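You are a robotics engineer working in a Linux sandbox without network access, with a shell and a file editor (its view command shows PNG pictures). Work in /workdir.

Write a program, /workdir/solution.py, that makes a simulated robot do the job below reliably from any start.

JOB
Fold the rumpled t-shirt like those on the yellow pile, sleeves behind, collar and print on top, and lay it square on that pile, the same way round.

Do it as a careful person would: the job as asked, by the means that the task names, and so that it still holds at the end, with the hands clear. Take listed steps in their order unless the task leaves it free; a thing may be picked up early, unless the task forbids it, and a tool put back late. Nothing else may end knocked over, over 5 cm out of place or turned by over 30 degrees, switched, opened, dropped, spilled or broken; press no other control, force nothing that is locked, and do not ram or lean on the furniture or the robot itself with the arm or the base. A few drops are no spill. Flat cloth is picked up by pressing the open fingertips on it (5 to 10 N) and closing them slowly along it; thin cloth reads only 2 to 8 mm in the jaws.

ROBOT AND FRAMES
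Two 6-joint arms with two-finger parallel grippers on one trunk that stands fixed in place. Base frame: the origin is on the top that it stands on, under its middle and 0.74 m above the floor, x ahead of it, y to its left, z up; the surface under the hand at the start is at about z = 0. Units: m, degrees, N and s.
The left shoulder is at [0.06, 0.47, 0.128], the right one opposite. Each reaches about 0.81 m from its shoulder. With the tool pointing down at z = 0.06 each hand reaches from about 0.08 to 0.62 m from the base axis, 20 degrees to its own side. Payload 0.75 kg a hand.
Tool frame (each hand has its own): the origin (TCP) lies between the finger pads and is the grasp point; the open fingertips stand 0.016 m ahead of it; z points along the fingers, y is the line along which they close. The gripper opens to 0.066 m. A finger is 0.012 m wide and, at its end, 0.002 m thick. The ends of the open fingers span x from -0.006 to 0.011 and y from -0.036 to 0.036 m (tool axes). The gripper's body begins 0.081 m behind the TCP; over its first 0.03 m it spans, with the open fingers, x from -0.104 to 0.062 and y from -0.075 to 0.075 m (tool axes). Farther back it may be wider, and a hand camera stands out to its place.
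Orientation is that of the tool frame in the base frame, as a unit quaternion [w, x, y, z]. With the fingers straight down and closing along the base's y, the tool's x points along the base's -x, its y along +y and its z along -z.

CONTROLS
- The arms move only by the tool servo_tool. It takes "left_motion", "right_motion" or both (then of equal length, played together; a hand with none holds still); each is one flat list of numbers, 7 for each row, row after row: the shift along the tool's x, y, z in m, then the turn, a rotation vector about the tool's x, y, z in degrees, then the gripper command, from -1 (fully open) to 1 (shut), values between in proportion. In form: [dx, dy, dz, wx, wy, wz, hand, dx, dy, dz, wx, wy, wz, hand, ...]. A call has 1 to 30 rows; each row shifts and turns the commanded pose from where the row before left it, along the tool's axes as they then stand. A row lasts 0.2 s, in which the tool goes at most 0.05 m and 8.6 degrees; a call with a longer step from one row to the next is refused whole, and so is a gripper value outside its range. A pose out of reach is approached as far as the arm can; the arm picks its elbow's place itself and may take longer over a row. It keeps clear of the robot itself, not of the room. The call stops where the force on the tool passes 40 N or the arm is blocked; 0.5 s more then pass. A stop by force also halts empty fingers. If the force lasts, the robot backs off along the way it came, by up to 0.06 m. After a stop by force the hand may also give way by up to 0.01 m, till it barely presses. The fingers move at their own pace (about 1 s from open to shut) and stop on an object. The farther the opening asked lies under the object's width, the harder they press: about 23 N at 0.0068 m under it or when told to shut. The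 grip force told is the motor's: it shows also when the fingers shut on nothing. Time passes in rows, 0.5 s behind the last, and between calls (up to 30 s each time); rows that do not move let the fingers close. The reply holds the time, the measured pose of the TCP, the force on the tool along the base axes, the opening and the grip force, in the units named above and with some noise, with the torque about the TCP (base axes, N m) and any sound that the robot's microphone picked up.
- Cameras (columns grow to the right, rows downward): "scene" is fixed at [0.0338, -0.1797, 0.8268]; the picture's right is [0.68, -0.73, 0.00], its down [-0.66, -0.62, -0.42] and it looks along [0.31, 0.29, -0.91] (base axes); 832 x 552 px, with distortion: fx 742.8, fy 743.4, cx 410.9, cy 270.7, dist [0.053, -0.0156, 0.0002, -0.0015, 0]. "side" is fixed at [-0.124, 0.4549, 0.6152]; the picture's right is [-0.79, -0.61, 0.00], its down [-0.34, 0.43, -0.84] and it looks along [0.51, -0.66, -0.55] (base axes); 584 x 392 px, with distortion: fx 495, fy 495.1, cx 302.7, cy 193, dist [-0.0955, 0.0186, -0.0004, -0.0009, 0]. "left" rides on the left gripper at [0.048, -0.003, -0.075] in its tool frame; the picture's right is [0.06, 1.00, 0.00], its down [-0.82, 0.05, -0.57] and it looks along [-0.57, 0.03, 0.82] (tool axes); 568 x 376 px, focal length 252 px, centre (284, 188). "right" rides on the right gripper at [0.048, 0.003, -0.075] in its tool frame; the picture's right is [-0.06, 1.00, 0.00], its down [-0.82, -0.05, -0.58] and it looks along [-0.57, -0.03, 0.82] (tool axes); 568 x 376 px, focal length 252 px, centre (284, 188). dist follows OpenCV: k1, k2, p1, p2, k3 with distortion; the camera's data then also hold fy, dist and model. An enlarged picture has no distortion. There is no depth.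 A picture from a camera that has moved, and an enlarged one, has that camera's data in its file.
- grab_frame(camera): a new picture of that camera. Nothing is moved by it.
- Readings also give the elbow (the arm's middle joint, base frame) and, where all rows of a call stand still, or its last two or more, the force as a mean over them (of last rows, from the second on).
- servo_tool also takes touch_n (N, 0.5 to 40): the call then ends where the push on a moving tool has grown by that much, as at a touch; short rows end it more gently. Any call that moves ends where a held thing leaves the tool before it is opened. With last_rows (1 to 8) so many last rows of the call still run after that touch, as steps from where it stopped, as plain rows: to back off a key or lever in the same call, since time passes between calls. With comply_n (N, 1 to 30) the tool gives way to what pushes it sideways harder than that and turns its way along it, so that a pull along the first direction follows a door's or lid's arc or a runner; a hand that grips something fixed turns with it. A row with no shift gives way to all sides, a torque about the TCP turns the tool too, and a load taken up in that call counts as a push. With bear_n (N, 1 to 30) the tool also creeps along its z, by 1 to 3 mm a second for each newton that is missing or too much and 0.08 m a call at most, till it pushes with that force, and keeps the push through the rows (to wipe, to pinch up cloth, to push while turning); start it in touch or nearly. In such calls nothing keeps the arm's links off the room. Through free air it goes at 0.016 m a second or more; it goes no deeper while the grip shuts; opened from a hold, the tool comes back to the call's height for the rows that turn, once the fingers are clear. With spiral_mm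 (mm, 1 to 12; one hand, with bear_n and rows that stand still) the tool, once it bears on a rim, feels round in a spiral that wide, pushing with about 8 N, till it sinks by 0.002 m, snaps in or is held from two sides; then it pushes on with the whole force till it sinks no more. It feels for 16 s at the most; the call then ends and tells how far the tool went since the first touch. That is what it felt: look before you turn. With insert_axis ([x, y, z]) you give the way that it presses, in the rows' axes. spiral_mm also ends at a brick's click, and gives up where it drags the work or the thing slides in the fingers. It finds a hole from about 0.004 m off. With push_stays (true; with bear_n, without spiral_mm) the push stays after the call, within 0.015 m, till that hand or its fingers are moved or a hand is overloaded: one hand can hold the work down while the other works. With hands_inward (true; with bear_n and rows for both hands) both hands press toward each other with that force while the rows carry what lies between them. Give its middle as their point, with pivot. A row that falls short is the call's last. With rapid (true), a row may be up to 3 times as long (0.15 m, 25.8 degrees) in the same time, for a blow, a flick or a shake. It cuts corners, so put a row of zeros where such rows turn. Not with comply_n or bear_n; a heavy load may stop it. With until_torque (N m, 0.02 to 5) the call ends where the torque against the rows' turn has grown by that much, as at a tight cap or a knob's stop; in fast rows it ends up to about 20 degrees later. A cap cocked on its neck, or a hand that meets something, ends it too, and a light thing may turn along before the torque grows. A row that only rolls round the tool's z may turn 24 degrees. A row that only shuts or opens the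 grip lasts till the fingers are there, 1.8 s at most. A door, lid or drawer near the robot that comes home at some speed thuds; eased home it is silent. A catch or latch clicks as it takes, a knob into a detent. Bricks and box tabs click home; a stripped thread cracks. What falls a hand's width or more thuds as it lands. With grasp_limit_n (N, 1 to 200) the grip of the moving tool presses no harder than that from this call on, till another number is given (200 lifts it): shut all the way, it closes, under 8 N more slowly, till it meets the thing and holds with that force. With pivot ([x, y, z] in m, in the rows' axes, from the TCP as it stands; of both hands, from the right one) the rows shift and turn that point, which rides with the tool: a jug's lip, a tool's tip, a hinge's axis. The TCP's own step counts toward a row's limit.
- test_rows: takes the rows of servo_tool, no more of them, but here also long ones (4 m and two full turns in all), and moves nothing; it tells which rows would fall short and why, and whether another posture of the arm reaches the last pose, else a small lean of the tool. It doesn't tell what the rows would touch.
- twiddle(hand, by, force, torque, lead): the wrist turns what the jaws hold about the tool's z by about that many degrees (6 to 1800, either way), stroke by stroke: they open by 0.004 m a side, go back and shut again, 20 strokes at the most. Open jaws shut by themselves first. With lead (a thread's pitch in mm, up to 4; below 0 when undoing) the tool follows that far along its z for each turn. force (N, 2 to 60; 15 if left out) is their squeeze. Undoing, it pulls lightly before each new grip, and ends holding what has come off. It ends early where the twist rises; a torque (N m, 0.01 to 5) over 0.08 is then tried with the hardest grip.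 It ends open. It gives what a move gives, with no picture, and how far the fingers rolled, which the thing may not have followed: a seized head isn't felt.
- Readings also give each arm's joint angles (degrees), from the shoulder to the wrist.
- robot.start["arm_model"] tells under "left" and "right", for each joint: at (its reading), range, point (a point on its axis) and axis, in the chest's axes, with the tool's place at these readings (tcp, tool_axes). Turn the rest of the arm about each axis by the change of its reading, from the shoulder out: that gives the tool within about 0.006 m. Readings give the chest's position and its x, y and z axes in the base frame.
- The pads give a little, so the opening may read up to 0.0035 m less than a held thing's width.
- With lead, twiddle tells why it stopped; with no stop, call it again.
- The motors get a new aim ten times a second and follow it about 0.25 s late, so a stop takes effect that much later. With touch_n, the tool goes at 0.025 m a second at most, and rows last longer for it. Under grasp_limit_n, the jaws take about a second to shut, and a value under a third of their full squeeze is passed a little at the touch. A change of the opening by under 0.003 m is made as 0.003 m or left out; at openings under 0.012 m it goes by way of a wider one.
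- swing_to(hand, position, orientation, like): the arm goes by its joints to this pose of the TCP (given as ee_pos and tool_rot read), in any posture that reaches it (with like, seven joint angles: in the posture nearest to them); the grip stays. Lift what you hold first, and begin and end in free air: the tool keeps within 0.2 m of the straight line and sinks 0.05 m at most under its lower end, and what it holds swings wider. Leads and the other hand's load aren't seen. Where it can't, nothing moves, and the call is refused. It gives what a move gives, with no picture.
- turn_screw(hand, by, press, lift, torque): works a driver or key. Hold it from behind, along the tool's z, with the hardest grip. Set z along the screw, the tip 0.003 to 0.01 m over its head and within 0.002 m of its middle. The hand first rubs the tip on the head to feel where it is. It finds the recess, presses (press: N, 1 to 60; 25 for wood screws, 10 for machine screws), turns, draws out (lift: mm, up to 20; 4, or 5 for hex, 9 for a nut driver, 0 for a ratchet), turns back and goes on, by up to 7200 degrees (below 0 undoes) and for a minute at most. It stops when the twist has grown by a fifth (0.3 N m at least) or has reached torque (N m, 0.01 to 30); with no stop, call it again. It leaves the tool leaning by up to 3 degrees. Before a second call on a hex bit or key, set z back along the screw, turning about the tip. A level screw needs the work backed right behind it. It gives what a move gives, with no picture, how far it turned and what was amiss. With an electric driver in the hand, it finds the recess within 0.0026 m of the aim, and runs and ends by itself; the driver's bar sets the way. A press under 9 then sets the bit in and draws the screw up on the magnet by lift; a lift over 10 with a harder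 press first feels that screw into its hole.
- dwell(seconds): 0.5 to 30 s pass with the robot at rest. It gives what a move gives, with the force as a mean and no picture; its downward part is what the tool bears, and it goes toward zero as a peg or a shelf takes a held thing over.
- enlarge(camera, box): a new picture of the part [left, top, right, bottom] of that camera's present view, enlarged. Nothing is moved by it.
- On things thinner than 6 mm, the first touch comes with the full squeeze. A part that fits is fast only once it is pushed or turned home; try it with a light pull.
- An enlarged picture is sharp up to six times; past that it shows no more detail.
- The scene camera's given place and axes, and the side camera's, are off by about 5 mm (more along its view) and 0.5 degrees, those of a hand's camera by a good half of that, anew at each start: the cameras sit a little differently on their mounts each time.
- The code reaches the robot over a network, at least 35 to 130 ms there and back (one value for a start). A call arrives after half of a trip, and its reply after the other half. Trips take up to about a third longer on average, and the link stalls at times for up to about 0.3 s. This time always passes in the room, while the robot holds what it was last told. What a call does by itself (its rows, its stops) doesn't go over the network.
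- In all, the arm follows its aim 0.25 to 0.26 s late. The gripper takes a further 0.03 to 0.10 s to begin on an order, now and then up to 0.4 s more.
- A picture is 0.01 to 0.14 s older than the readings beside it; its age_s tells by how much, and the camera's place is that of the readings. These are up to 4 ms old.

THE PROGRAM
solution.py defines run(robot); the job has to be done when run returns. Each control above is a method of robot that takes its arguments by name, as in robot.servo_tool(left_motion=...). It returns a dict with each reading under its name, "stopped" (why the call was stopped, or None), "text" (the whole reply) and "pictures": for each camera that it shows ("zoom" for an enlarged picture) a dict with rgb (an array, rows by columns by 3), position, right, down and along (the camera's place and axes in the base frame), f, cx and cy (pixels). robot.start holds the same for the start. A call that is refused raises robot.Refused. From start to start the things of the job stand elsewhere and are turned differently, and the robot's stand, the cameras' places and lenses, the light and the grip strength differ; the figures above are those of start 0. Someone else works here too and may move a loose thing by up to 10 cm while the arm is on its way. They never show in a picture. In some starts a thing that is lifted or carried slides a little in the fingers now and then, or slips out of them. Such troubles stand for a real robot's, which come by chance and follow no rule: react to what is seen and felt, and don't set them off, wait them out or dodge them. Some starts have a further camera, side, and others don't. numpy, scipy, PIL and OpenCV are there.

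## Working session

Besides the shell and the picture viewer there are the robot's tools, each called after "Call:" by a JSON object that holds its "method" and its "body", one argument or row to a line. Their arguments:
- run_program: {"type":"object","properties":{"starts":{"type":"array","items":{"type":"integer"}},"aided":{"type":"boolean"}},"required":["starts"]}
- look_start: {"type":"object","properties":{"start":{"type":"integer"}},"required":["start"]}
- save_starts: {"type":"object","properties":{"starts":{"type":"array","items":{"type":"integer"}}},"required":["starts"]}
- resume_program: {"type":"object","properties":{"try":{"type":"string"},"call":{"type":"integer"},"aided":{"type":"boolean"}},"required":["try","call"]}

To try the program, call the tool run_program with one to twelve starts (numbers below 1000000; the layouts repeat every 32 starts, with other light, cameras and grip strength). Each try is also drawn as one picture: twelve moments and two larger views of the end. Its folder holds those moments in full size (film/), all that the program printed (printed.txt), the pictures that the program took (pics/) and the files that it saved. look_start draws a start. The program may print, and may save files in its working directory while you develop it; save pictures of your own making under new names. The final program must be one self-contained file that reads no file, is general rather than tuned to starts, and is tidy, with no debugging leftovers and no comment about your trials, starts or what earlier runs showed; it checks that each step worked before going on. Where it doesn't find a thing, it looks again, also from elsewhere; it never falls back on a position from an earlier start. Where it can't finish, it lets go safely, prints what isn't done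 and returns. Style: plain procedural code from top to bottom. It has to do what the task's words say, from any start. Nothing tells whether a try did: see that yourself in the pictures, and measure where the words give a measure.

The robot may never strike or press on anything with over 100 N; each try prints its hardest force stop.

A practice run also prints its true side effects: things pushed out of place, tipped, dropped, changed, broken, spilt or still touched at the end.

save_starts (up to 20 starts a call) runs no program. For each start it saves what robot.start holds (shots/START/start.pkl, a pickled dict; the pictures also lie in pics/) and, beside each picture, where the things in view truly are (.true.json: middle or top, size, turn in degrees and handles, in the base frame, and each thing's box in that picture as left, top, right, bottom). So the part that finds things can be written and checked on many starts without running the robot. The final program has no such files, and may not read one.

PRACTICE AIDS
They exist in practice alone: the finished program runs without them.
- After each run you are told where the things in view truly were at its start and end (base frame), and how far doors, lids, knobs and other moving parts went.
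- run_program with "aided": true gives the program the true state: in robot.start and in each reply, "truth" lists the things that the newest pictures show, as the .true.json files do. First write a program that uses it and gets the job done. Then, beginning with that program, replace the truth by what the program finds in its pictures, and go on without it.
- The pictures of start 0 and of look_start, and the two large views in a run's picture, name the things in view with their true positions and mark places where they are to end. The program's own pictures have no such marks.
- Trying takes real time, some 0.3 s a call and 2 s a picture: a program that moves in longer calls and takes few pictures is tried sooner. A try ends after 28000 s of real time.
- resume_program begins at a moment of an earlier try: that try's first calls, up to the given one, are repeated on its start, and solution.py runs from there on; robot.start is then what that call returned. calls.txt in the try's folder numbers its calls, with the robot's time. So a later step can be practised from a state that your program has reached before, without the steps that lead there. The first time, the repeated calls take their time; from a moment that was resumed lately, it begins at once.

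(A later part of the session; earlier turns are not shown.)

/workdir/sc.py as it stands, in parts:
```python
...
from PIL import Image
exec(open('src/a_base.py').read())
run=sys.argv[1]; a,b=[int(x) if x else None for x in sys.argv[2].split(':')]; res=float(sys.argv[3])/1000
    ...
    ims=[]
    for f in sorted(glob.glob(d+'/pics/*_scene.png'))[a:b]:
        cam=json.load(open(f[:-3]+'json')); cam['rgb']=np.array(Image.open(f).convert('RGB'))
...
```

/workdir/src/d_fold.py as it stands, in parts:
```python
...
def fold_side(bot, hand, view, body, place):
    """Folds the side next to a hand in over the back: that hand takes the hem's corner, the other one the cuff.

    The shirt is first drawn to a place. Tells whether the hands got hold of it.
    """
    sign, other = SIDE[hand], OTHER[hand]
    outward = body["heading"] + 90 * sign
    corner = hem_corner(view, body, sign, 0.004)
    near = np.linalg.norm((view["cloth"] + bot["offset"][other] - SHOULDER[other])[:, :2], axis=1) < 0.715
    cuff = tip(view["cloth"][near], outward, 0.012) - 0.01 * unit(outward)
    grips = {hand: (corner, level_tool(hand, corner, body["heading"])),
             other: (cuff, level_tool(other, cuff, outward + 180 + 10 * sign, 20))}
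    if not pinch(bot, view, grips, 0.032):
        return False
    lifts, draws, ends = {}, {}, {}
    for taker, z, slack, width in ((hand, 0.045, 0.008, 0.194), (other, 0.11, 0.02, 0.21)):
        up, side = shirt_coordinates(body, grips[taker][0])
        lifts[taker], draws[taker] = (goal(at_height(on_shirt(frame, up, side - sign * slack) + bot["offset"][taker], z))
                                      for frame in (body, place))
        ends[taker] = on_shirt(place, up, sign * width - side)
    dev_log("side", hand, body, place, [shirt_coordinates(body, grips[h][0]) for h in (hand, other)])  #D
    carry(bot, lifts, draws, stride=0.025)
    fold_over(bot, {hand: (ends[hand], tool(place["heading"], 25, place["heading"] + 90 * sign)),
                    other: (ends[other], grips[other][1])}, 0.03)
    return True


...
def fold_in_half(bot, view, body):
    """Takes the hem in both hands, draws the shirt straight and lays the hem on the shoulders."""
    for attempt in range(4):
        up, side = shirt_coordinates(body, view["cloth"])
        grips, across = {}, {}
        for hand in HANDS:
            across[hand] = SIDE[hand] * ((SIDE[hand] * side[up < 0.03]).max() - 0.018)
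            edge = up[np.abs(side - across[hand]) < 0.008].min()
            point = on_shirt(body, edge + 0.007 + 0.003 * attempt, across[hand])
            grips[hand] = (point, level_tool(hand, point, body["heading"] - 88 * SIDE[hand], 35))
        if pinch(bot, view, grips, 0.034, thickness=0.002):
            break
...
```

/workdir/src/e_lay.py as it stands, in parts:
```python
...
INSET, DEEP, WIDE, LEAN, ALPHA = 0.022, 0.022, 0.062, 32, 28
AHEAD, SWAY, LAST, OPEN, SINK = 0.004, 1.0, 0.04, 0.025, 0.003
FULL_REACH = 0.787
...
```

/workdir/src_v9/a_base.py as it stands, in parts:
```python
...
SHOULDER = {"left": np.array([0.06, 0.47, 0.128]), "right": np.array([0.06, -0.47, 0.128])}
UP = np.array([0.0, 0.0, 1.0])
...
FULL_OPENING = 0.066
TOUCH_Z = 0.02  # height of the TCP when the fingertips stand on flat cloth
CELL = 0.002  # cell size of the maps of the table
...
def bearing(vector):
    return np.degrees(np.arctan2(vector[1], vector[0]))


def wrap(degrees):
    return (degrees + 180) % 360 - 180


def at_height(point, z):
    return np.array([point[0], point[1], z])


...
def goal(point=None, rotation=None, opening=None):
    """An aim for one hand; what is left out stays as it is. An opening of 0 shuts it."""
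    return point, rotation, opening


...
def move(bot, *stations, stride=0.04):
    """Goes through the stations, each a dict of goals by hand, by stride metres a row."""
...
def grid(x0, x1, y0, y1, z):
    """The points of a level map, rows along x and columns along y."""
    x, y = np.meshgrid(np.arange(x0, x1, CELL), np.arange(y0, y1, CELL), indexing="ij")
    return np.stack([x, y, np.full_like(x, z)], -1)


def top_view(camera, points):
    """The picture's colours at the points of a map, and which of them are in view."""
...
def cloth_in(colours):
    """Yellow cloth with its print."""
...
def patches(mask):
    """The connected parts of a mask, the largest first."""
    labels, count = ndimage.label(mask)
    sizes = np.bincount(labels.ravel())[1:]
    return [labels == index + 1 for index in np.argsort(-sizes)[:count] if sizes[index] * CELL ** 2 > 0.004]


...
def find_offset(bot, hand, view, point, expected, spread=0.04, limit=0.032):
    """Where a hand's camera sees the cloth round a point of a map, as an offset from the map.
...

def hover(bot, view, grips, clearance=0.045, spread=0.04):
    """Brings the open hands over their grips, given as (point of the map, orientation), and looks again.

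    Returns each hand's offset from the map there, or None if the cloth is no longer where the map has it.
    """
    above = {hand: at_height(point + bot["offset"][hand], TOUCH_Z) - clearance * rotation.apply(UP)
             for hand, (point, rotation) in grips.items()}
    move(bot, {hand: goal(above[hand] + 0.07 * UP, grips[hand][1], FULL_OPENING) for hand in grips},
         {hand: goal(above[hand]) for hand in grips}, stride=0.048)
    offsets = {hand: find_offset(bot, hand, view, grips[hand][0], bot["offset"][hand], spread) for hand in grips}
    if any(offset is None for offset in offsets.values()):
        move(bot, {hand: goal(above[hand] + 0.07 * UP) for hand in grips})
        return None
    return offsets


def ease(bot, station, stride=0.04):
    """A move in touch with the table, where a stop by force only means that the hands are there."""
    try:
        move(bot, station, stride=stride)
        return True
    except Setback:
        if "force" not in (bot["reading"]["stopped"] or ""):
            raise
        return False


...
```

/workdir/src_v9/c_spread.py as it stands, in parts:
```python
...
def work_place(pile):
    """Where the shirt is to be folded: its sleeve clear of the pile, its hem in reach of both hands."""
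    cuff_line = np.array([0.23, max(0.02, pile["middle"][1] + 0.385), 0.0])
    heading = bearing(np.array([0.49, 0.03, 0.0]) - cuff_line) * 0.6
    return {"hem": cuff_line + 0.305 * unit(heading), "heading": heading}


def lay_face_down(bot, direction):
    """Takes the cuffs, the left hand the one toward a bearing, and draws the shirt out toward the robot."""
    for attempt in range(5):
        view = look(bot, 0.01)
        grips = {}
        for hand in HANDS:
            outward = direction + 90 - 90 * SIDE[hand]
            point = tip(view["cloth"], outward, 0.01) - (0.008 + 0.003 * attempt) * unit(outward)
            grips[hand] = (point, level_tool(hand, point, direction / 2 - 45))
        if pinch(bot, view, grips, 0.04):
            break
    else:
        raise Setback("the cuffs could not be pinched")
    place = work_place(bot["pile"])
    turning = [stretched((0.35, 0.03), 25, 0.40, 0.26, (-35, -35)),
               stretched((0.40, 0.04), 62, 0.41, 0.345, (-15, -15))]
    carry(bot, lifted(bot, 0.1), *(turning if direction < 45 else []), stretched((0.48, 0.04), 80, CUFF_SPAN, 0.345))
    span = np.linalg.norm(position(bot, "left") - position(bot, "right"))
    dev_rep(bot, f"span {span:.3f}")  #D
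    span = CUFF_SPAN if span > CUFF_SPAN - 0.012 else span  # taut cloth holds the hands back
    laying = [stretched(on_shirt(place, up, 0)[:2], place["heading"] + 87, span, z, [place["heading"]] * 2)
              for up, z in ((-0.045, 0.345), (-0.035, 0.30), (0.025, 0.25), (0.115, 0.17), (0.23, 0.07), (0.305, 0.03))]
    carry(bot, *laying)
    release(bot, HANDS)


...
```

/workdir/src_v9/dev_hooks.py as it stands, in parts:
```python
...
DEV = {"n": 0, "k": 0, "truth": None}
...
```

```bash
cd /workdir && python3 - <<'E'
p='src/a_base.py'; s=open(p).read()
old=s[s.index("def hover("):s.index("def ease(")]
new='''def camera_up(hand, point, rotation):
    """The orientation rolled so that the camera looks down steeply; at a slant it misjudges places."""
    twist = wrap(bearing(rotation.apply([0, 1, 0])) - 90 - bearing(point - SHOULDER[hand]))
    rolls = [rotation * Rotation.from_euler("z", roll, degrees=True)
             for roll in sorted(range(-170, 171, 10), key=abs) if roll == 0 or abs(twist - roll) < 150]
    return max(rolls, key=lambda rolled: rolled.apply([1, 0, 0])[2]) if rotation.apply([1, 0, 0])[2] < -0.2 else rotation


def hover(bot, view, grips, clearance=0.045, spread=0.04):
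    """Brings the open hands over their grips, given as (point of the map, orientation), and looks again.

    Returns each hand's offset from the map there, or None if the cloth is no longer where the map has it.
    """
    above = {hand: at_height(point + bot["offset"][hand], TOUCH_Z) - clearance * rotation.apply(UP)
             for hand, (point, rotation) in grips.items()}
    move(bot, {hand: goal(above[hand] + 0.07 * UP, camera_up(hand, *grips[hand]), FULL_OPENING) for hand in grips},
         {hand: goal(above[hand]) for hand in grips}, stride=0.048)
    offsets = {hand: find_offset(bot, hand, view, grips[hand][0], bot["offset"][hand], spread) for hand in grips}
    if any(offset is None for offset in offsets.values()):
        move(bot, {hand: goal(above[hand] + 0.07 * UP) for hand in grips})
        return None
    move(bot, {hand: goal(rotation=grips[hand][1]) for hand in grips})
    if DEV.get("twice"): [find_offset(bot, hand, view, grips[hand][0], bot["offset"][hand], spread) for hand in grips]  #D
    return offsets


'''
s=s.replace(old,new)
open(p,'w').write(s)
p='src/c_spread.py'; s=open(p).read()
s=s.replace('''    heading = bearing(np.array([0.49, 0.03, 0.0]) - cuff_line) * 0.6
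''','''    heading = 0.0
''')
s=s.replace('place["heading"] + 87, span','place["heading"] + 90, span')
open(p,'w').write(s)
p='src/d_fold.py'; s=open(p).read()
s=s.replace("(hand, 0.045, 0.008, 0.194)","(hand, 0.045, 0.008, 0.182)")
s=s.replace('''    """Takes the hem in both hands, draws the shirt straight and lays the hem on the shoulders."""
''','''    """Takes the hem in both hands, draws the shirt straight and lays the hem on the shoulders."""
    DEV["twice"] = True  #D
''')
open(p,'w').write(s)
p='src/e_lay.py'; s=open(p).read()
s=s.replace("AHEAD, SWAY, LAST, OPEN, SINK = 0.004,","AHEAD, SWAY, LAST, OPEN, SINK = 0.018,")
open(p,'w').write(s)
E
./mk.sh exp9.txt
```

```text
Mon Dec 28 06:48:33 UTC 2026
```

Call:
{"method": "run_program", "body": {
  "starts": [13,21,30,7,22,10],
  "aided": true
}}

```text
start 13: the program ran to its end; ended at 257 s after 165 calls; force stops 0; side effects: none; picture: runs/087_start13/film.png
truly, at the start (base frame, m): yellow t-shirt middle [0.321, 0.117, 0.023], its own corners (two of the hem, then the upper outer ends) [[0.394, 0.172, 0.002], [0.306, 0.197, 0.015], [0.234, 0.175, 0.011], [0.394, 0.039, 0.001]], the middle of its top edge [0.209, 0.105, 0.015], 24% lying open; folded white t-shirt middle [0.323, 0.507, 0.071], turned -91.0 degrees; folded white t-shirt middle [0.323, 0.504, 0.05], turned -90.0 degrees; folded white t-shirt middle [0.322, 0.499, 0.03], turned -89.0 degrees; folded yellow t-shirt middle [0.303, -0.315, 0.051], turned -90.0 degrees; folded white t-shirt middle [0.327, 0.506, 0.01], turned -91.0 degrees; folded yellow t-shirt middle [0.303, -0.321, 0.03], turned -89.0 degrees; folded yellow t-shirt middle [0.308, -0.315, 0.01], turned -91.0 degrees
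truly, at the end (base frame, m): yellow t-shirt middle [0.297, -0.322, 0.078], its own corners (two of the hem, then the upper outer ends) [[0.361, -0.273, 0.067], [0.328, -0.37, 0.066], [0.327, -0.358, 0.068], [0.352, -0.309, 0.075]], the middle of its top edge [0.408, -0.305, 0.053], 28% lying open; folded yellow t-shirt middle [0.303, -0.315, 0.051], turned -90.0 degrees; folded white t-shirt middle [0.323, 0.507, 0.071], turned -91.0 degrees; folded white t-shirt middle [0.323, 0.504, 0.05], turned -90.0 degrees; folded yellow t-shirt middle [0.303, -0.321, 0.03], turned -89.0 degrees; folded white t-shirt middle [0.322, 0.499, 0.03], turned -89.0 degrees; folded yellow t-shirt middle [0.308, -0.315, 0.01], turned -91.0 degrees; folded white t-shirt middle [0.327, 0.506, 0.01], turned -91.0 degrees

start 21: the program ran to its end; ended at 247 s after 160 calls; force stops 0; side effects: none; picture: runs/087_start21/film.png
truly, at the start (base frame, m): yellow t-shirt middle [0.274, 0.03, 0.023], its own corners (two of the hem, then the upper outer ends) [[0.365, 0.025, 0.002], [0.314, 0.101, 0.015], [0.245, 0.13, 0.011], [0.28, -0.077, 0.001]], the middle of its top edge [0.18, 0.092, 0.015], 24% lying open; folded yellow t-shirt middle [0.303, -0.365, 0.051], turned -90.0 degrees; folded yellow t-shirt middle [0.303, -0.371, 0.03], turned -89.0 degrees; folded white t-shirt middle [0.323, 0.457, 0.071], turned -91.0 degrees; folded yellow t-shirt middle [0.308, -0.366, 0.01], turned -91.0 degrees; folded white t-shirt middle [0.324, 0.454, 0.05], turned -90.0 degrees; folded white t-shirt middle [0.322, 0.449, 0.03], turned -89.0 degrees; folded white t-shirt middle [0.328, 0.455, 0.01], turned -91.0 degrees
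truly, at the end (base frame, m): yellow t-shirt middle [0.272, -0.364, 0.076], its own corners (two of the hem, then the upper outer ends) [[0.347, -0.335, 0.067], [0.326, -0.436, 0.082], [0.329, -0.375, 0.063], [0.286, -0.379, 0.07]], the middle of its top edge [0.385, -0.33, 0.063], 28% lying open; folded white t-shirt middle [0.323, 0.457, 0.071], turned -91.0 degrees; folded white t-shirt middle [0.324, 0.454, 0.05], turned -90.0 degrees; folded white t-shirt middle [0.322, 0.449, 0.03], turned -89.0 degrees; folded yellow t-shirt middle [0.303, -0.365, 0.051], turned -90.0 degrees; folded white t-shirt middle [0.328, 0.455, 0.01], turned -91.0 degrees; folded yellow t-shirt middle [0.303, -0.371, 0.03], turned -89.0 degrees; folded yellow t-shirt middle [0.308, -0.366, 0.01], turned -91.0 degrees

start 30: the program did not end by itself; ended at 30794 s after 36611 calls; force stops 0; side effects: none; picture: runs/087_start30/film.png
truly, at the start (base frame, m): yellow t-shirt middle [0.333, 0.052, 0.023], its own corners (two of the hem, then the upper outer ends) [[0.423, 0.056, 0.002], [0.365, 0.126, 0.015], [0.293, 0.149, 0.011], [0.349, -0.054, 0.001]], the middle of its top edge [0.233, 0.104, 0.015], 24% lying open; folded yellow t-shirt middle [0.303, -0.315, 0.051], turned -90.0 degrees; folded yellow t-shirt middle [0.303, -0.321, 0.03], turned -89.0 degrees; folded white t-shirt middle [0.323, 0.507, 0.071], turned -91.0 degrees; folded yellow t-shirt middle [0.308, -0.316, 0.01], turned -91.0 degrees; folded white t-shirt middle [0.324, 0.504, 0.05], turned -90.0 degrees; folded white t-shirt middle [0.322, 0.499, 0.03], turned -89.0 degrees; folded white t-shirt middle [0.328, 0.505, 0.01], turned -91.0 degrees
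truly, at the end (base frame, m): yellow t-shirt middle [0.251, 0.018, 0.014], its own corners (two of the hem, then the upper outer ends) [[0.324, 0.001, 0.002], [0.266, -0.106, 0.005], [0.234, -0.162, 0.011], [0.216, 0.257, 0.007]], the middle of its top edge [0.322, 0.051, 0.004], 31% lying open; folded yellow t-shirt middle [0.303, -0.315, 0.051], turned -90.0 degrees; folded yellow t-shirt middle [0.303, -0.321, 0.03], turned -89.0 degrees; folded yellow t-shirt middle [0.308, -0.316, 0.01], turned -91.0 degrees

start 7: the program ran to its end; ended at 445 s after 411 calls; force stops 0; side effects: gift tee is still touched; picture: runs/087_start7/film.png
truly, at the start (base frame, m): yellow t-shirt middle [0.313, 0.035, 0.023], its own corners (two of the hem, then the upper outer ends) [[0.403, 0.046, 0.002], [0.339, 0.111, 0.015], [0.266, 0.128, 0.011], [0.338, -0.07, 0.001]], the middle of its top edge [0.21, 0.079, 0.015], 24% lying open; folded white t-shirt middle [0.273, 0.507, 0.071], turned -91.0 degrees; folded yellow t-shirt middle [0.253, -0.315, 0.051], turned -90.0 degrees; folded white t-shirt middle [0.274, 0.504, 0.05], turned -90.0 degrees; folded yellow t-shirt middle [0.253, -0.321, 0.03], turned -89.0 degrees; folded white t-shirt middle [0.272, 0.499, 0.03], turned -89.0 degrees; folded yellow t-shirt middle [0.258, -0.316, 0.01], turned -91.0 degrees; caddy cross wall middle [0.405, -0.713, 0.037], turned 0.0 degrees; folded white t-shirt middle [0.278, 0.505, 0.01], turned -91.0 degrees; caddy cross wall middle [0.405, -0.751, 0.037], turned 0.0 degrees; marker plate middle [0.285, -0.74, 0.008], turned -90.0 degrees; cross wall holder middle [0.405, -0.77, 0.008], turned -90.0 degrees; pink memo block middle [0.195, -0.78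, 0.039], turned -90.0 degrees
truly, at the end (base frame, m): yellow t-shirt middle [0.232, -0.322, 0.075], its own corners (two of the hem, then the upper outer ends) [[0.271, -0.274, 0.077], [0.278, -0.386, 0.065], [0.266, -0.335, 0.068], [0.274, -0.292, 0.062]], the middle of its top edge [0.342, -0.359, 0.063], 32% lying open; folded white t-shirt middle [0.273, 0.507, 0.071], turned -91.0 degrees; folded yellow t-shirt middle [0.253, -0.315, 0.051], turned -90.0 degrees; folded white t-shirt middle [0.274, 0.504, 0.05], turned -90.0 degrees; folded yellow t-shirt middle [0.253, -0.321, 0.03], turned -89.0 degrees; folded white t-shirt middle [0.272, 0.499, 0.03], turned -89.0 degrees; folded yellow t-shirt middle [0.258, -0.316, 0.01], turned -91.0 degrees; folded white t-shirt middle [0.278, 0.505, 0.01], turned -91.0 degrees

start 22: the program ran to its end; ended at 118 s after 63 calls; force stops 0; side effects: gift tee is still touched; picture: runs/087_start22/film.png
truly, at the start (base frame, m): yellow t-shirt middle [0.291, 0.158, 0.023], its own corners (two of the hem, then the upper outer ends) [[0.364, 0.212, 0.002], [0.276, 0.238, 0.015], [0.204, 0.217, 0.011], [0.364, 0.079, 0.001]], the middle of its top edge [0.179, 0.146, 0.015], 24% lying open; caddy cross wall middle [0.405, -0.663, 0.037], turned 0.0 degrees; caddy cross wall middle [0.405, -0.701, 0.037], turned 0.0 degrees; folded yellow t-shirt middle [0.253, -0.265, 0.051], turned -90.0 degrees; folded yellow t-shirt middle [0.253, -0.271, 0.03], turned -89.0 degrees; folded yellow t-shirt middle [0.258, -0.266, 0.01], turned -91.0 degrees; marker plate middle [0.285, -0.69, 0.008], turned -90.0 degrees; cross wall holder middle [0.405, -0.72, 0.008], turned -90.0 degrees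; folded white t-shirt middle [0.273, 0.557, 0.071], turned -91.0 degrees; folded white t-shirt middle [0.274, 0.554, 0.05], turned -90.0 degrees; folded white t-shirt middle [0.272, 0.549, 0.03], turned -89.0 degrees; folded white t-shirt middle [0.278, 0.555, 0.01], turned -91.0 degrees
truly, at the end (base frame, m): yellow t-shirt middle [0.346, 0.072, 0.006], its own corners (two of the hem, then the upper outer ends) [[0.538, 0.228, 0.006], [0.544, -0.046, 0.021], [0.265, -0.125, 0.041], [0.246, 0.282, 0.008]], the middle of its top edge [0.176, 0.056, 0.002], 92% lying open; folded yellow t-shirt middle [0.253, -0.265, 0.051], turned -90.0 degrees; folded yellow t-shirt middle [0.258, -0.266, 0.01], turned -91.0 degrees; folded yellow t-shirt middle [0.253, -0.271, 0.03], turned -89.0 degrees
Setback('a move ended early (out of reach)') fold_sides

start 10: the program ran to its end; ended at 266 s after 177 calls; force stops 0; side effects: none; picture: runs/087_start10/film.png
truly, at the start (base frame, m): yellow t-shirt middle [0.257, 0.069, 0.023], its own corners (two of the hem, then the upper outer ends) [[0.346, 0.086, 0.002], [0.278, 0.147, 0.015], [0.204, 0.159, 0.011], [0.288, -0.034, 0.001]], the middle of its top edge [0.151, 0.107, 0.015], 24% lying open; folded yellow t-shirt middle [0.303, -0.365, 0.051], turned -90.0 degrees; folded white t-shirt middle [0.323, 0.457, 0.071], turned -91.0 degrees; folded yellow t-shirt middle [0.303, -0.371, 0.03], turned -89.0 degrees; folded white t-shirt middle [0.324, 0.454, 0.05], turned -90.0 degrees; folded yellow t-shirt middle [0.308, -0.366, 0.01], turned -91.0 degrees; folded white t-shirt middle [0.322, 0.449, 0.03], turned -89.0 degrees; folded white t-shirt middle [0.328, 0.455, 0.01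], turned -91.0 degrees
truly, at the end (base frame, m): yellow t-shirt middle [0.275, -0.347, 0.076], its own corners (two of the hem, then the upper outer ends) [[0.341, -0.335, 0.069], [0.321, -0.378, 0.071], [0.303, -0.338, 0.092], [0.334, -0.341, 0.072]], the middle of its top edge [0.382, -0.355, 0.063], 29% lying open; folded white t-shirt middle [0.323, 0.457, 0.071], turned -91.0 degrees; folded white t-shirt middle [0.324, 0.454, 0.05], turned -90.0 degrees; folded white t-shirt middle [0.322, 0.449, 0.03], turned -89.0 degrees; folded yellow t-shirt middle [0.302, -0.365, 0.051], turned -90.0 degrees; folded white t-shirt middle [0.328, 0.455, 0.01], turned -91.0 degrees; folded yellow t-shirt middle [0.302, -0.371, 0.03], turned -89.0 degrees; folded yellow t-shirt middle [0.308, -0.366, 0.01], turned -91.0 degrees
```

```bash
cd /workdir; grep -v STOP runs/087_start30/log.txt | grep -v NOTE | tail -4 | cut -c1-250; grep STOP runs/087_start30/log.txt | sed -n '1p;2p;3p;500p' | cut -c1-520; echo; for s in 7 22; do echo == $s; grep -c STOP runs/087_start$s/log.txt; grep STOP runs/087_start$s/log.txt | sed -n '1p;2p;$p' | cut -c1-520; done; du -sh runs/087_start30; ./fin.py 087 170
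```

```text
#40 pinch t=56.7 l: p=[0.5467, 0.0488, 0.0223] miss=[-0.0003, -0.0054] Fz=11.9 gap=0.003; r: p=[0.1566, -0.0009, 0.0193] miss=[0.0016, 0.0001] Fz=8.6 gap=0.0032;
#41 span 0.425 t=60.9 l: p=[0.5201, 0.245, 0.3316] e=[0.0028, -0.0067, -0.0134] F=[10.1, -8.8, 3.4] gap=0.003; r: p=[0.4361, -0.1707, 0.35] e=[-0.0066, 0.001, 0.005] F=[-3.7, 0.5, 1.6] gap=0.0032;
#46 look t=71.3 err {left=[-0.013, 0.001, 0.0] right=[-0.016, -0.005, 0.0]} own [[0.3240 0.0010 0.0020] [0.2660 -0.1060 0.0050] [0.2340 -0.1620 0.0110] [0.2160 0.2570 0.0070]] neck [0.3220 0.0510 0.0040] 0.3100 0.0510
#46 body {hem=[0.31, -0.0616, 0.0] heading=-54.8625 width=0.1391}
#47 STOP None [right hand out of reach, approached as far as the arm can: row 15 (row 15: joint 6 at its end (1 is ] l: p=[0.3352, 0.0501, 0.1464] aim=[0.3331, 0.0464, 0.1478] F=[-13.6, 17.4, -6.5] j=[50.8, 32.4, 0.0, 59.6, 15.1, 91.4, 77.2] r: p=[0.2432, -0.2126, 0.1592] aim=[0.2413, -0.204, 0.1478] F=[1.6, -0.3, 6.7] j=[55.3, -17.5, 0.0, 123.5, -1.5, 56.2, 175.3]
#48 STOP None [right hand out of reach, approached as far as the arm can: row 1 (row 1: joint 6 at its end (1 is at] l: p=[0.3359, 0.0364, 0.1428] aim=[0.3332, 0.034, 0.144] F=[-15.2, 19.7, -7.4] j=[51.5, 35.1, 0.0, 55.8, 15.6, 92.0, 79.2] r: p=[0.243, -0.2123, 0.1589] aim=[0.2393, -0.2011, 0.1497] F=[0.1, 0.9, 7.5] j=[55.4, -17.5, 0.0, 123.5, -1.5, 56.1, 175.4]
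#49 STOP None [right hand out of reach, approached as far as the arm can: row 1 (row 1: joint 6 at its end (1 is at] l: p=[0.3353, 0.0302, 0.1398] aim=[0.3332, 0.0277, 0.1422] F=[-14.5, 19.5, -5.3] j=[51.9, 36.2, 0.0, 54.4, 15.9, 92.1, 80.2] r: p=[0.2433, -0.2114, 0.1583] aim=[0.2392, -0.201, 0.1496] F=[-0.7, 1.3, 7.6] j=[55.3, -17.4, 0.0, 123.6, -1.1, 55.8, 175.1]
#546 STOP None [right hand out of reach, approached as far as the arm can: row 1 (row 1: joint 6 at its end (1 is at] l: p=[0.3356, -0.0034, 0.1264] aim=[0.3335, -0.0034, 0.1328] F=[-0.2, 0.7, -0.2] j=[53.4, 41.6, 0.0, 47.7, 17.9, 90.5, 83.3] r: p=[0.2601, -0.202, 0.1246] aim=[0.2448, -0.1886, 0.1287] F=[-0.5, -0.8, -0.2] j=[48.7, -12.3, 0.0, 126.4, 10.4, 47.1, 175.4]

== 7
255
#60 STOP None [left hand out of reach, approached as far as the arm can: row 5 (row 5: the arm would meet the othe] l: p=[0.2664, -0.0968, 0.0659] aim=[0.2692, -0.0945, 0.11] F=[-0.2, -0.8, -7.6] j=[66.3, 46.5, 0.0, 50.1, 12.0, 70.5, 140.4] r: p=[0.5156, -0.0339, 0.0208] aim=[0.5161, -0.0262, 0.045] F=[16.3, 20.3, -1.6] j=[50.3, 53.1, 0.0, 48.8, -23.8, 62.4, 62.1]
#61 STOP None [left hand out of reach, approached as far as the arm can: row 1 (row 1: the arm would meet the othe] l: p=[0.2678, -0.0989, 0.0725] aim=[0.2717, -0.1158, 0.11] F=[-2.2, 0.5, -7.2] j=[66.2, 46.3, 0.0, 49.4, 12.0, 70.6, 140.5] r: p=[0.5149, -0.0473, 0.0208] aim=[0.518, -0.0454, 0.045] F=[16.3, 20.2, -3.2] j=[49.2, 51.8, 0.0, 50.9, -22.6, 63.1, 59.6]
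#314 STOP None [left hand out of reach, approached as far as the arm can: row 1 (row 1: the arm would meet the othe] l: p=[0.2826, -0.1918, 0.1133] aim=[0.2839, -0.2227, 0.11] F=[-6.4, 16.1, -3.0] j=[67.9, 52.7, 0.0, 36.7, 15.7, 52.8, 138.0] r: p=[0.5243, -0.1439, 0.0284] aim=[0.5277, -0.1415, 0.045] F=[13.6, 12.4, -2.6] j=[41.0, 37.4, 0.0, 76.4, -22.6, 50.1, 56.5]
== 22
3
#53 STOP None [right hand out of reach, approached as far as the arm can: row 22 (row 22: the arm would meet the ot] l: p=[0.2758, -0.1159, 0.1003] aim=[0.2719, -0.1162, 0.0964] F=[0.9, 0.6, 4.4] j=[65.7, 44.9, 0.0, 48.3, 14.2, 66.6, 140.1] r: p=[0.5021, -0.0463, 0.1107] aim=[0.502, -0.0463, 0.0932] F=[-1.2, -2.4, 3.5] j=[52.0, 42.3, 0.0, 53.6, -28.6, 66.8, -108.8]
#54 STOP None [right hand out of reach, approached as far as the arm can: row 2 (row 2: the arm would meet the othe] l: p=[0.276, -0.1163, 0.0667] aim=[0.2719, -0.1162, 0.0614] F=[0.4, 0.7, 4.1] j=[65.7, 47.5, 0.0, 49.4, 14.2, 64.6, 139.9] r: p=[0.5015, -0.0447, 0.0734] aim=[0.502, -0.0463, 0.0582] F=[1.3, 3.0, 5.7] j=[52.0, 43.8, 0.0, 57.9, -29.4, 61.5, -105.5]
#63 STOP None [left hand out of reach, approached as far as the arm can: row 5 (row 5: the arm would meet the othe] l: p=[0.2678, -0.1132, 0.0604] aim=[0.268, -0.1134, 0.11] F=[3.2, -8.6, -6.8] j=[66.3, 48.3, 0.0, 48.6, 14.0, 66.9, 140.9] r: p=[0.5264, -0.0401, 0.0363] aim=[0.5271, -0.0371, 0.045] F=[-14.0, -15.3, -1.7] j=[50.2, 51.2, 0.0, 50.9, -28.4, 60.4, 62.2]
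23M	runs/087_start30
```

View /workdir/v/a.png

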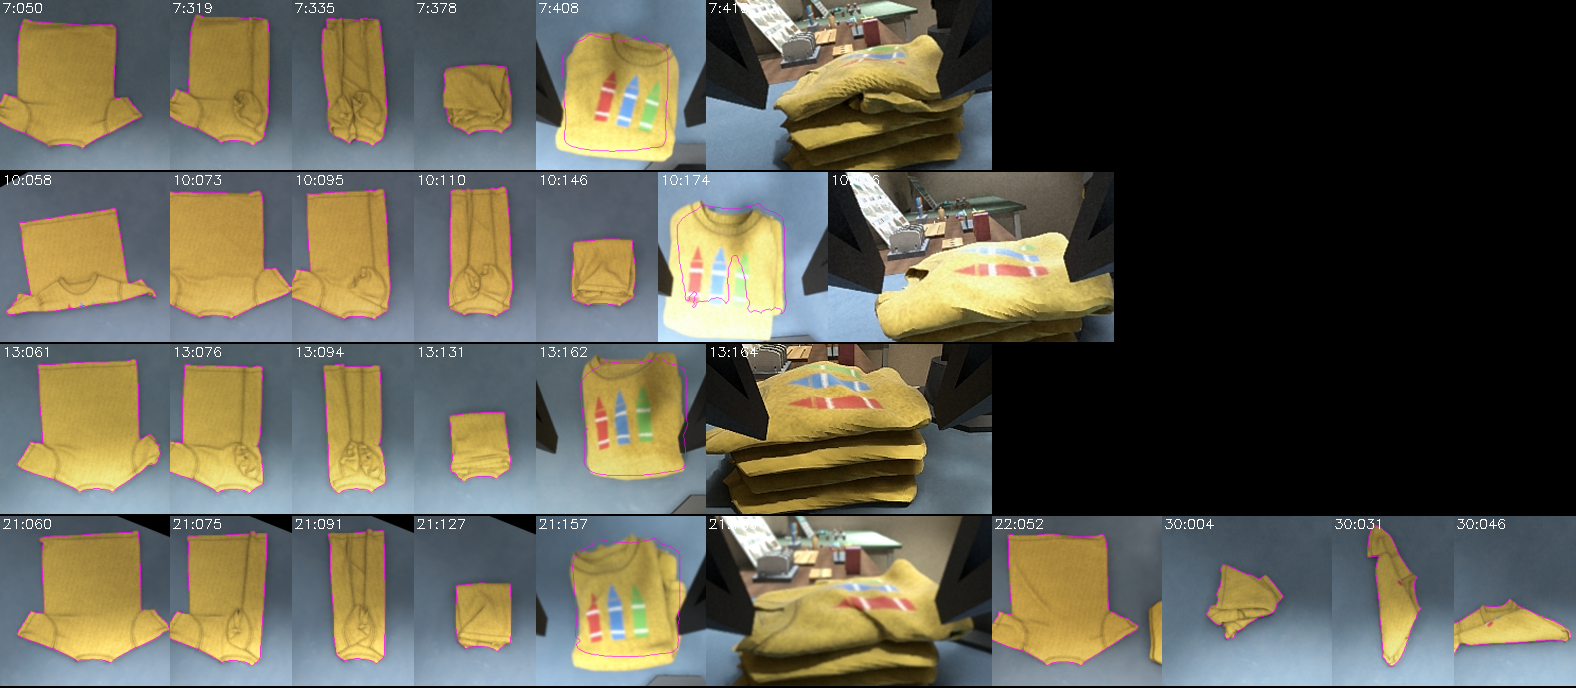

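```bash
cd /workdir && grep -v -E "STOP|NOTE" runs/087_start30/log.txt > /tmp/l && mv /tmp/l runs/087_start30/log.txt; ./sc.py 087 -4: 1.5 7 10 13 21; for s in 7 10 13 21; do echo "== $s"; grep -E "pinch|strip|half|match|END|pile fine|laid" runs/087_start$s/log.txt | sed -n '/strip/,$p' | sed -E 's/miss=\[[^]]*\] //g; s/t=[0-9.]+ //; s/shift \[[^]]*\] //; s/ F=\[[^]]*\]//g' | awk '/half slant/{a=1} /pile fine/{a=0} !(a&&/match/)' | cut -c1-175; done
```

```text
== 7
#335 strip [0.0837 -0.0844] [0.0892 -0.0910] [0.0809 -0.0972] [0.0748 -0.0954] -0.0085 0.3691
#337 match left [0.5371, 0.0705] total [0.012, -0.001] score 0.9720
#338 match right [0.5371, -0.0637] total [0.011, 0.01] score 0.9481
#340 match left [0.5371, 0.0705] total [0.01, 0.009] score 0.9695
#341 match right [0.5371, -0.0637] total [0.019, 0.024] score 0.9358
#347 pinch l: p=[0.5496, 0.0637, 0.0205] Fz=9.9 gap=0.002; r: p=[0.5489, -0.0527, 0.0306] Fz=8.8 gap=0.0036;
#354 pinch l: p=[0.5459, 0.0595, 0.0214] Fz=10.2 gap=0.0022;
#356 half frame {hem=[0.2067, -0.0226, 0.0] heading=5.2809} 0.1240
#358 half slant 5.2734 0.2064
#374 pile fine [0.2499, -0.3027, 0.0] -3.0529 [-0.002, -0.026, 0.0]
#380 match left [0.3816, 0.0685] total [0.01, -0.004] score 0.9655
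#381 match right [0.3873, -0.0757] total [0.011, 0.015] score 0.9680
#383 match left [0.3816, 0.0685] total [0.01, 0.012] score 0.9744
#384 match right [0.3873, -0.0757] total [0.013, 0.019] score 0.9423
#392 pinch l: p=[0.3925, 0.0614, 0.0218] Fz=5.8 gap=0.007; r: p=[0.398, -0.0621, 0.0335] Fz=5.4 gap=0.0076;
#402 laid l: p=[0.1864, -0.2513, 0.1037] e=[0.0043, -0.0058, -0.0021] gap=0.0067; r: p=[0.1836, -0.3729, 0.0946] e=[0.0046, 0.0017, 0.007] gap=0.0076;
#408 END top 0.1030 neck [89 -44] hem [[18 41] [25 -70]] cuffs [[13 -20] [21 23]] mid [-21 -7] corners [[-110 -77] [92 -89] [95 49] [-87 95]]
== 10
#110 strip [0.0811 -0.0851] [0.0846 -0.0915] [0.0864 -0.0937] [0.0922 -0.0960] -0.0092 0.3724
#112 match left [0.541, 0.0525] total [0.011, -0.009] score 0.9790
#113 match right [0.549, -0.0795] total [0.01, 0.001] score 0.9701
#115 match left [0.541, 0.0525] total [0.009, -0.003] score 0.9718
#116 match right [0.549, -0.0795] total [0.014, -0.001] score 0.9440
#122 pinch l: p=[0.5528, 0.0401, 0.0273] Fz=11.4 gap=0.0029; r: p=[0.5606, -0.0763, 0.0284] Fz=9.5 gap=0.0029;
#124 half frame {hem=[0.2052, -0.0209, 0.0] heading=0.2084} 0.1253
#126 half slant 0.2084 0.2108
#142 pile fine [0.3064, -0.3571, 0.0] -2.2906 [-0.002, -0.016, 0.0]
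#148 match left [0.3751, 0.048] total [0.005, -0.012] score 0.9799
#149 match right [0.3812, -0.086] total [0.002, 0.002] score 0.9848
#151 match left [0.3751, 0.048] total [0.003, -0.004] score 0.9800
#152 match right [0.3812, -0.086] total [0.004, -0.008] score 0.9782
#158 pinch l: p=[0.3798, 0.0351, 0.0313] Fz=5.6 gap=0.0068; r: p=[0.3835, -0.0837, 0.0315] Fz=4.8 gap=0.0073;
#168 laid l: p=[0.2534, -0.2906, 0.0923] e=[0.0135, 0.0012, -0.0017] gap=0.0068; r: p=[0.244, -0.4145, 0.0956] e=[0.0031, 0.0028, 0.0026] gap=0.007;
#174 END top 0.1020 neck [79 10] hem [[38 30] [18 -13]] cuffs [[0 27] [31 24]] mid [-28 18] corners [[-125 -49] [61 -63] [83 89] [-96 111]]
== 13
#94 strip [0.0833 -0.0847] [0.0772 -0.0868] [0.0730 -0.0870] [0.0689 -0.0992] -0.0049 0.3751
#96 match left [0.529, 0.068] total [0.006, -0.006] score 0.9831
#97 match right [0.529, -0.064] total [-0.007, -0.012] score 0.9795
#99 match left [0.529, 0.068] total [0.0, 0.002] score 0.9559
#100 match right [0.529, -0.064] total [-0.005, -0.012] score 0.9738
#107 pinch l: p=[0.5342, 0.0573, 0.0193] Fz=10.1 gap=0.0024; r: p=[0.5225, -0.074, 0.0089] Fz=8.0 gap=0.0032;
#109 half frame {hem=[0.2019, -0.0217, 0.0] heading=4.5242} 0.1393
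#111 half slant 7.7092 0.2065
#127 pile fine [0.2953, -0.3276, 0.0] 1.5275 [0.004, -0.004, 0.0]
#133 match left [0.3708, 0.052] total [0.003, -0.005] score 0.9621
#134 match right [0.3774, -0.069] total [-0.003, -0.018] score 0.9497
#136 match left [0.3708, 0.052] total [-0.001, 0.005] score 0.9688
#137 match right [0.3774, -0.069] total [-0.001, -0.022] score 0.9444
#146 pinch l: p=[0.3734, 0.0468, 0.0212] Fz=4.1 gap=0.0073; r: p=[0.3747, -0.0875, 0.0122] Fz=3.3 gap=0.0073;
#156 laid l: p=[0.2366, -0.2696, 0.0978] e=[0.0156, -0.0006, -0.0101] gap=0.0072; r: p=[0.235, -0.3924, 0.0954] e=[0.002, 0.0018, 0.0008] gap=0.0069;
#162 END top 0.1070 neck [105 10] hem [[58 42] [25 -55]] cuffs [[24 -43] [49 6]] mid [-6 -7] corners [[-90 67] [-89 -82] [102 -70] [101 75]]
== 21
#91 strip [0.0722 -0.0887] [0.0777 -0.0836] [0.0787 -0.0767] [0.0851 -0.0678] -0.0095 0.3853
#93 match left [0.5417, 0.0541] total [0.001, 0.009] score 0.9956
#94 match right [0.5488, -0.0742] total [-0.007, 0.007] score 0.9646
#96 match left [0.5417, 0.0541] total [-0.003, -0.003] score 0.9598
#97 match right [0.5488, -0.0742] total [-0.009, -0.003] score 0.9499
#103 pinch l: p=[0.5437, 0.0596, 0.0252] Fz=8.1 gap=0.0022; r: p=[0.5397, -0.0609, 0.0157] Fz=11.5 gap=0.0029;
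#105 half frame {hem=[0.2038, -0.0208, 0.0] heading=0.8924} 0.1336
#107 half slant -8.9286 0.2080
#123 pile fine [0.2994, -0.3696, 0.0] 1.5275 [0.018, 0.014, 0.0]
#129 match left [0.378, 0.034] total [0.001, 0.004] score 0.9916
#130 match right [0.378, -0.084] total [-0.01, 0.006] score 0.9848
#132 match left [0.378, 0.034] total [-0.009, -0.006] score 0.9778
#133 match right [0.378, -0.084] total [-0.01, -0.012] score 0.9711
#141 pinch l: p=[0.3772, 0.0369, 0.0361] Fz=5.6 gap=0.0077; r: p=[0.3679, -0.0781, 0.021] Fz=3.8 gap=0.0074;
#151 laid l: p=[0.2537, -0.2912, 0.0936] e=[0.0036, 0.0009, -0.0023] gap=0.007; r: p=[0.2384, -0.4286, 0.0953] e=[0.0021, 0.0045, 0.0005] gap=0.007;
#157 END top 0.1110 neck [82 35] hem [[44 30] [23 -71]] cuffs [[26 -10] [-17 -14]] mid [-31 1] corners [[-110 80] [-97 -81] [90 -45] [78 80]]
```

View /workdir/v/a.png

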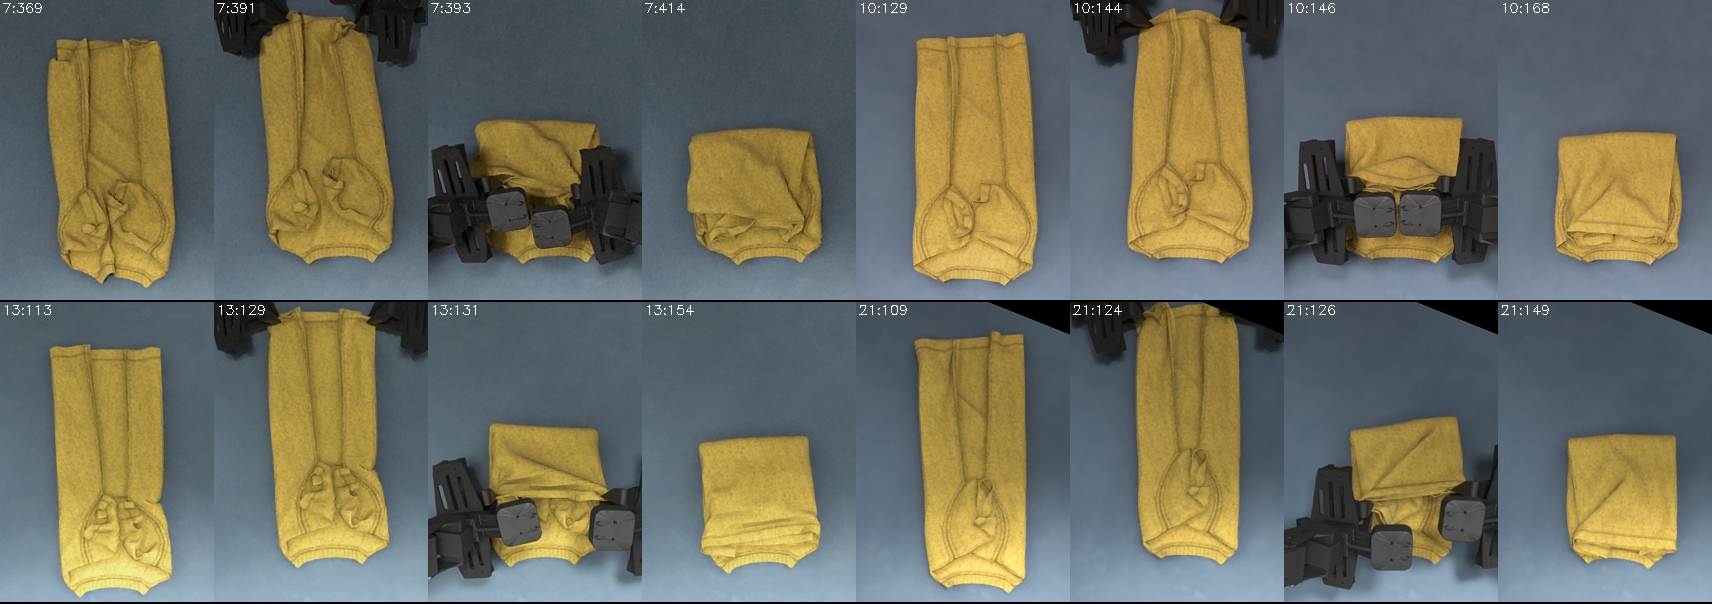

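```bash
cd /workdir && ./multi.py 083 trial 330; cp v/a.png v/b.png; python3 - <<'E'
import sys,glob,json,cv2,numpy as np
from PIL import Image
exec(open('src/a_base.py').read())
cov=[]
for s in range(32):
    import pickle
    st=pickle.load(open(f'shots/{s}/start.pkl','rb')); cam=st['pictures']['scene']
    pts=grid(0.14,0.58,-0.2,0.32,0.005); _,ins=top_view(cam,pts)
    x,y=pts[...,0],pts[...,1]
    body=(x>0.16)&(x<0.56)&(y>-0.12)&(y<0.21); sl=(x>0.2)&(x<0.32)&(y>0.2)&(y<0.3); sr=(x>0.2)&(x<0.32)&(y<-0.1)&(y>-0.19)
    cov.append(f"{s}:{ins[body].mean():.2f}/{ins[sl].mean():.2f}/{ins[sr].mean():.2f}{'S' if 'side' in st['pictures'] else ''}")
print(' '.join(cov))
E
```

```text
0:1.00/1.00/1.00S 1:1.00/1.00/1.00S 2:1.00/1.00/1.00S 3:1.00/0.88/1.00S 4:1.00/1.00/1.00S 5:1.00/1.00/1.00S 6:1.00/1.00/1.00S 7:1.00/1.00/1.00S 8:0.74/1.00/1.00S 9:1.00/1.00/1.00S 10:1.00/1.00/1.00S 11:1.00/1.00/1.00S 12:1.00/1.00/1.00S 13:1.00/1.00/1.00S 14:1.00/1.00/1.00S 15:1.00/1.00/1.00S 16:1.00/1.00/1.00S 17:0.98/1.00/1.00S 18:1.00/1.00/1.00S 19:1.00/1.00/1.00S 20:1.00/1.00/1.00S 21:1.00/1.00/1.00S 22:1.00/1.00/1.00S 23:1.00/1.00/1.00S 24:1.00/1.00/1.00S 25:1.00/1.00/1.00S 26:1.00/1.00/1.00S 27:1.00/1.00/1.00S 28:1.00/1.00/1.00S 29:1.00/1.00/1.00S 30:1.00/1.00/1.00S 31:1.00/1.00/1.00S
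```

View /workdir/v/b.png

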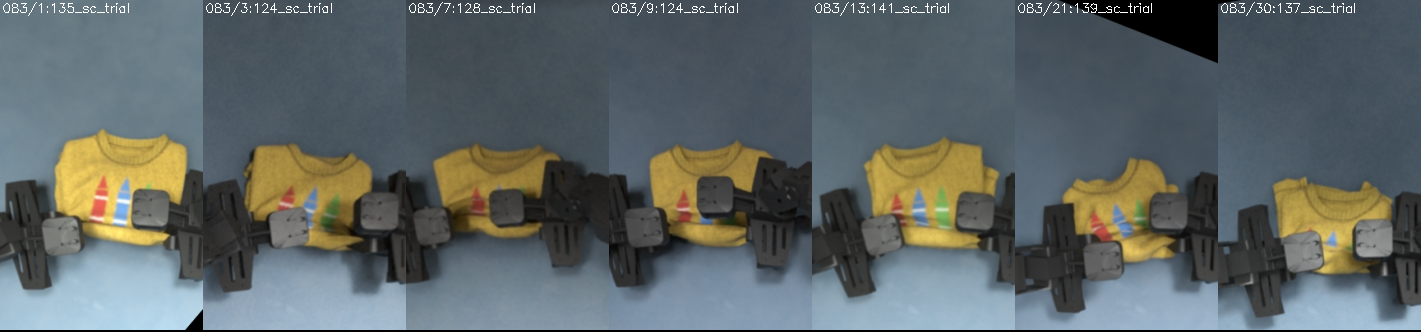

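```bash
cd /workdir && sed -E 's/miss=\[[^]]*\] //g; s/t=[0-9.]+ //; s/shift \[[^]]*\] //' runs/087_start30/log.txt | cut -c1-230 | head -16; cat > t9.py <<'E'
import sys,glob,json,cv2,numpy as np
from PIL import Image
exec(open('src/a_base.py').read())
def collar(ahead, left):
    stations = np.arange(-0.11, 0.111, CELL)
    top = np.array([ahead[np.abs(left - station) < CELL].max(initial=ahead.max() - 0.06) for station in stations])
    peaks, half = ndimage.maximum_filter1d(top, 7), int(0.042 / CELL)
    tips = (peaks[:-2 * half] + peaks[2 * half:]) / 2
    best = np.argmax(tips - 0.6 * ndimage.uniform_filter1d(top, 15)[half:-half])
    return tips[best], stations[half + best]
for d in sorted(glob.glob('runs/083_*')):
    L=open(d+'/log.txt').read()
    l=[x for x in L.split('\n') if 'half trial' in x][0]
    off=[x for x in L.split('\n') if ' look ' in x][-1]
    o=eval(re.search(r'right=(\[.*?\])',off)[1])
    f=sorted(glob.glob(d+'/pics/*_scene.png'))[-1]
    cam=json.load(open(f[:-3]+'json')); cam['rgb']=np.array(Image.open(f).convert('RGB'))
    pts=grid(0.1,0.5,-0.14,0.14,0.012); c,ins=top_view(cam,pts); m=patches(cloth_in(c)&ins)[0]; cl=pts[m]
    print(d[9:], np.round(1000*np.array(collar(cl[:,0],cl[:,1]))), o, l[l.index('neck'):][:70])
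E
python3 t9.py; ./multi.py 087 'look|match' 200 30
```

```text
#2 pile [0.286, -0.326, 0.0] 0.0000 0.1880 0.1680 0.1100
#4 look err {left=[0.0, 0.0, 0.0] right=[0.0, 0.0, 0.0]} own [[0.4230 0.0560 0.0020] [0.3650 0.1260 0.0150] [0.2930 0.1490 0.0110] [0.3490 -0.0540 0.0010]] neck [0.2330 0.1040 0.0150] 0.2400 0.0600
#6 match left [0.3129, 0.1464] total [-0.014, -0.002] score 0.9767
#7 match right [0.387, -0.0602] total [-0.016, -0.006] score 0.9845
#13 pinch l: p=[0.299, 0.1441, 0.0236] Fz=6.5 gap=0.0016; r: p=[0.3668, -0.0616, 0.0193] Fz=7.7 gap=0.0016;
#19 pinch l: p=[0.3, 0.1391, 0.0234] Fz=5.7 gap=0.0018; r: p=[0.3697, -0.0596, 0.0197] Fz=9.2 gap=0.0016;
#25 pinch r: p=[0.366, -0.0545, 0.0192] Fz=9.4 gap=0.003;
#31 look err {left=[-0.014, -0.002, 0.0] right=[-0.016, -0.006, 0.0]} own [[0.2950 0.0120 0.0050] [0.2120 -0.0150 0.0040] [0.1490 0.0030 0.0020] [0.5510 0.0560 0.0090]] neck [0.3630 -0.0660 0.0020] 0.3200 0.0440
#33 match left [0.559, 0.0502] total [-0.012, 0.004] score 0.9773
#34 match right [0.171, 0.003] total [-0.016, -0.004] score 0.9693
#40 pinch l: p=[0.5467, 0.0488, 0.0223] Fz=11.9 gap=0.003; r: p=[0.1566, -0.0009, 0.0193] Fz=8.6 gap=0.0032;
#41 span 0.425 l: p=[0.5201, 0.245, 0.3316] e=[0.0028, -0.0067, -0.0134] F=[10.1, -8.8, 3.4] gap=0.003; r: p=[0.4361, -0.1707, 0.35] e=[-0.0066, 0.001, 0.005] F=[-3.7, 0.5, 1.6] gap=0.0032;
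#46 look err {left=[-0.013, 0.001, 0.0] right=[-0.016, -0.005, 0.0]} own [[0.3240 0.0010 0.0020] [0.2660 -0.1060 0.0050] [0.2340 -0.1620 0.0110] [0.2160 0.2570 0.0070]] neck [0.3220 0.0510 0.0040] 0.3100 0.0510
#46 body {hem=[0.31, -0.0616, 0.0] heading=-54.8625 width=0.1391}
start1 [424. -38.] [0.01, -0.006, 0.0] neck [427 -39 2] hands [[267 51 40] [260 -94 31]] [0.0070 0.0081]
start13 [420.  18.] [0.002, -0.012, 0.0] neck [416 12 5] hands [[264 51 41] [258 -91 31]] [0.0070 0.0057]
start21 [383.  20.] [-0.007, 0.001, 0.0] neck [362 23 10] hands [[261 51 42] [255 -76 31]] [0.0086 0.0070]
start3 [410. -46.] [-0.001, 0.015, 0.0] neck [402 -28 2] hands [[260 75 42] [258 -72 36]] [0.0075 0.0069]
start30 [373. -20.] [-0.016, 0.0, 0.0] neck [340 -30 17] hands [[230 49 40] [227 -77 38]] [0.0078 0.0086]
start7 [402. -16.] [0.01, 0.017, 0.0] neck [403 -10 7] hands [[272 80 40] [279 -70 35]] [0.0076 0.0084]
start9 [403.   0.] [0.016, 0.013, 0.0] neck [410 0 2] hands [[268 64 42] [269 -71 33]] [0.0078 0.0072]
```

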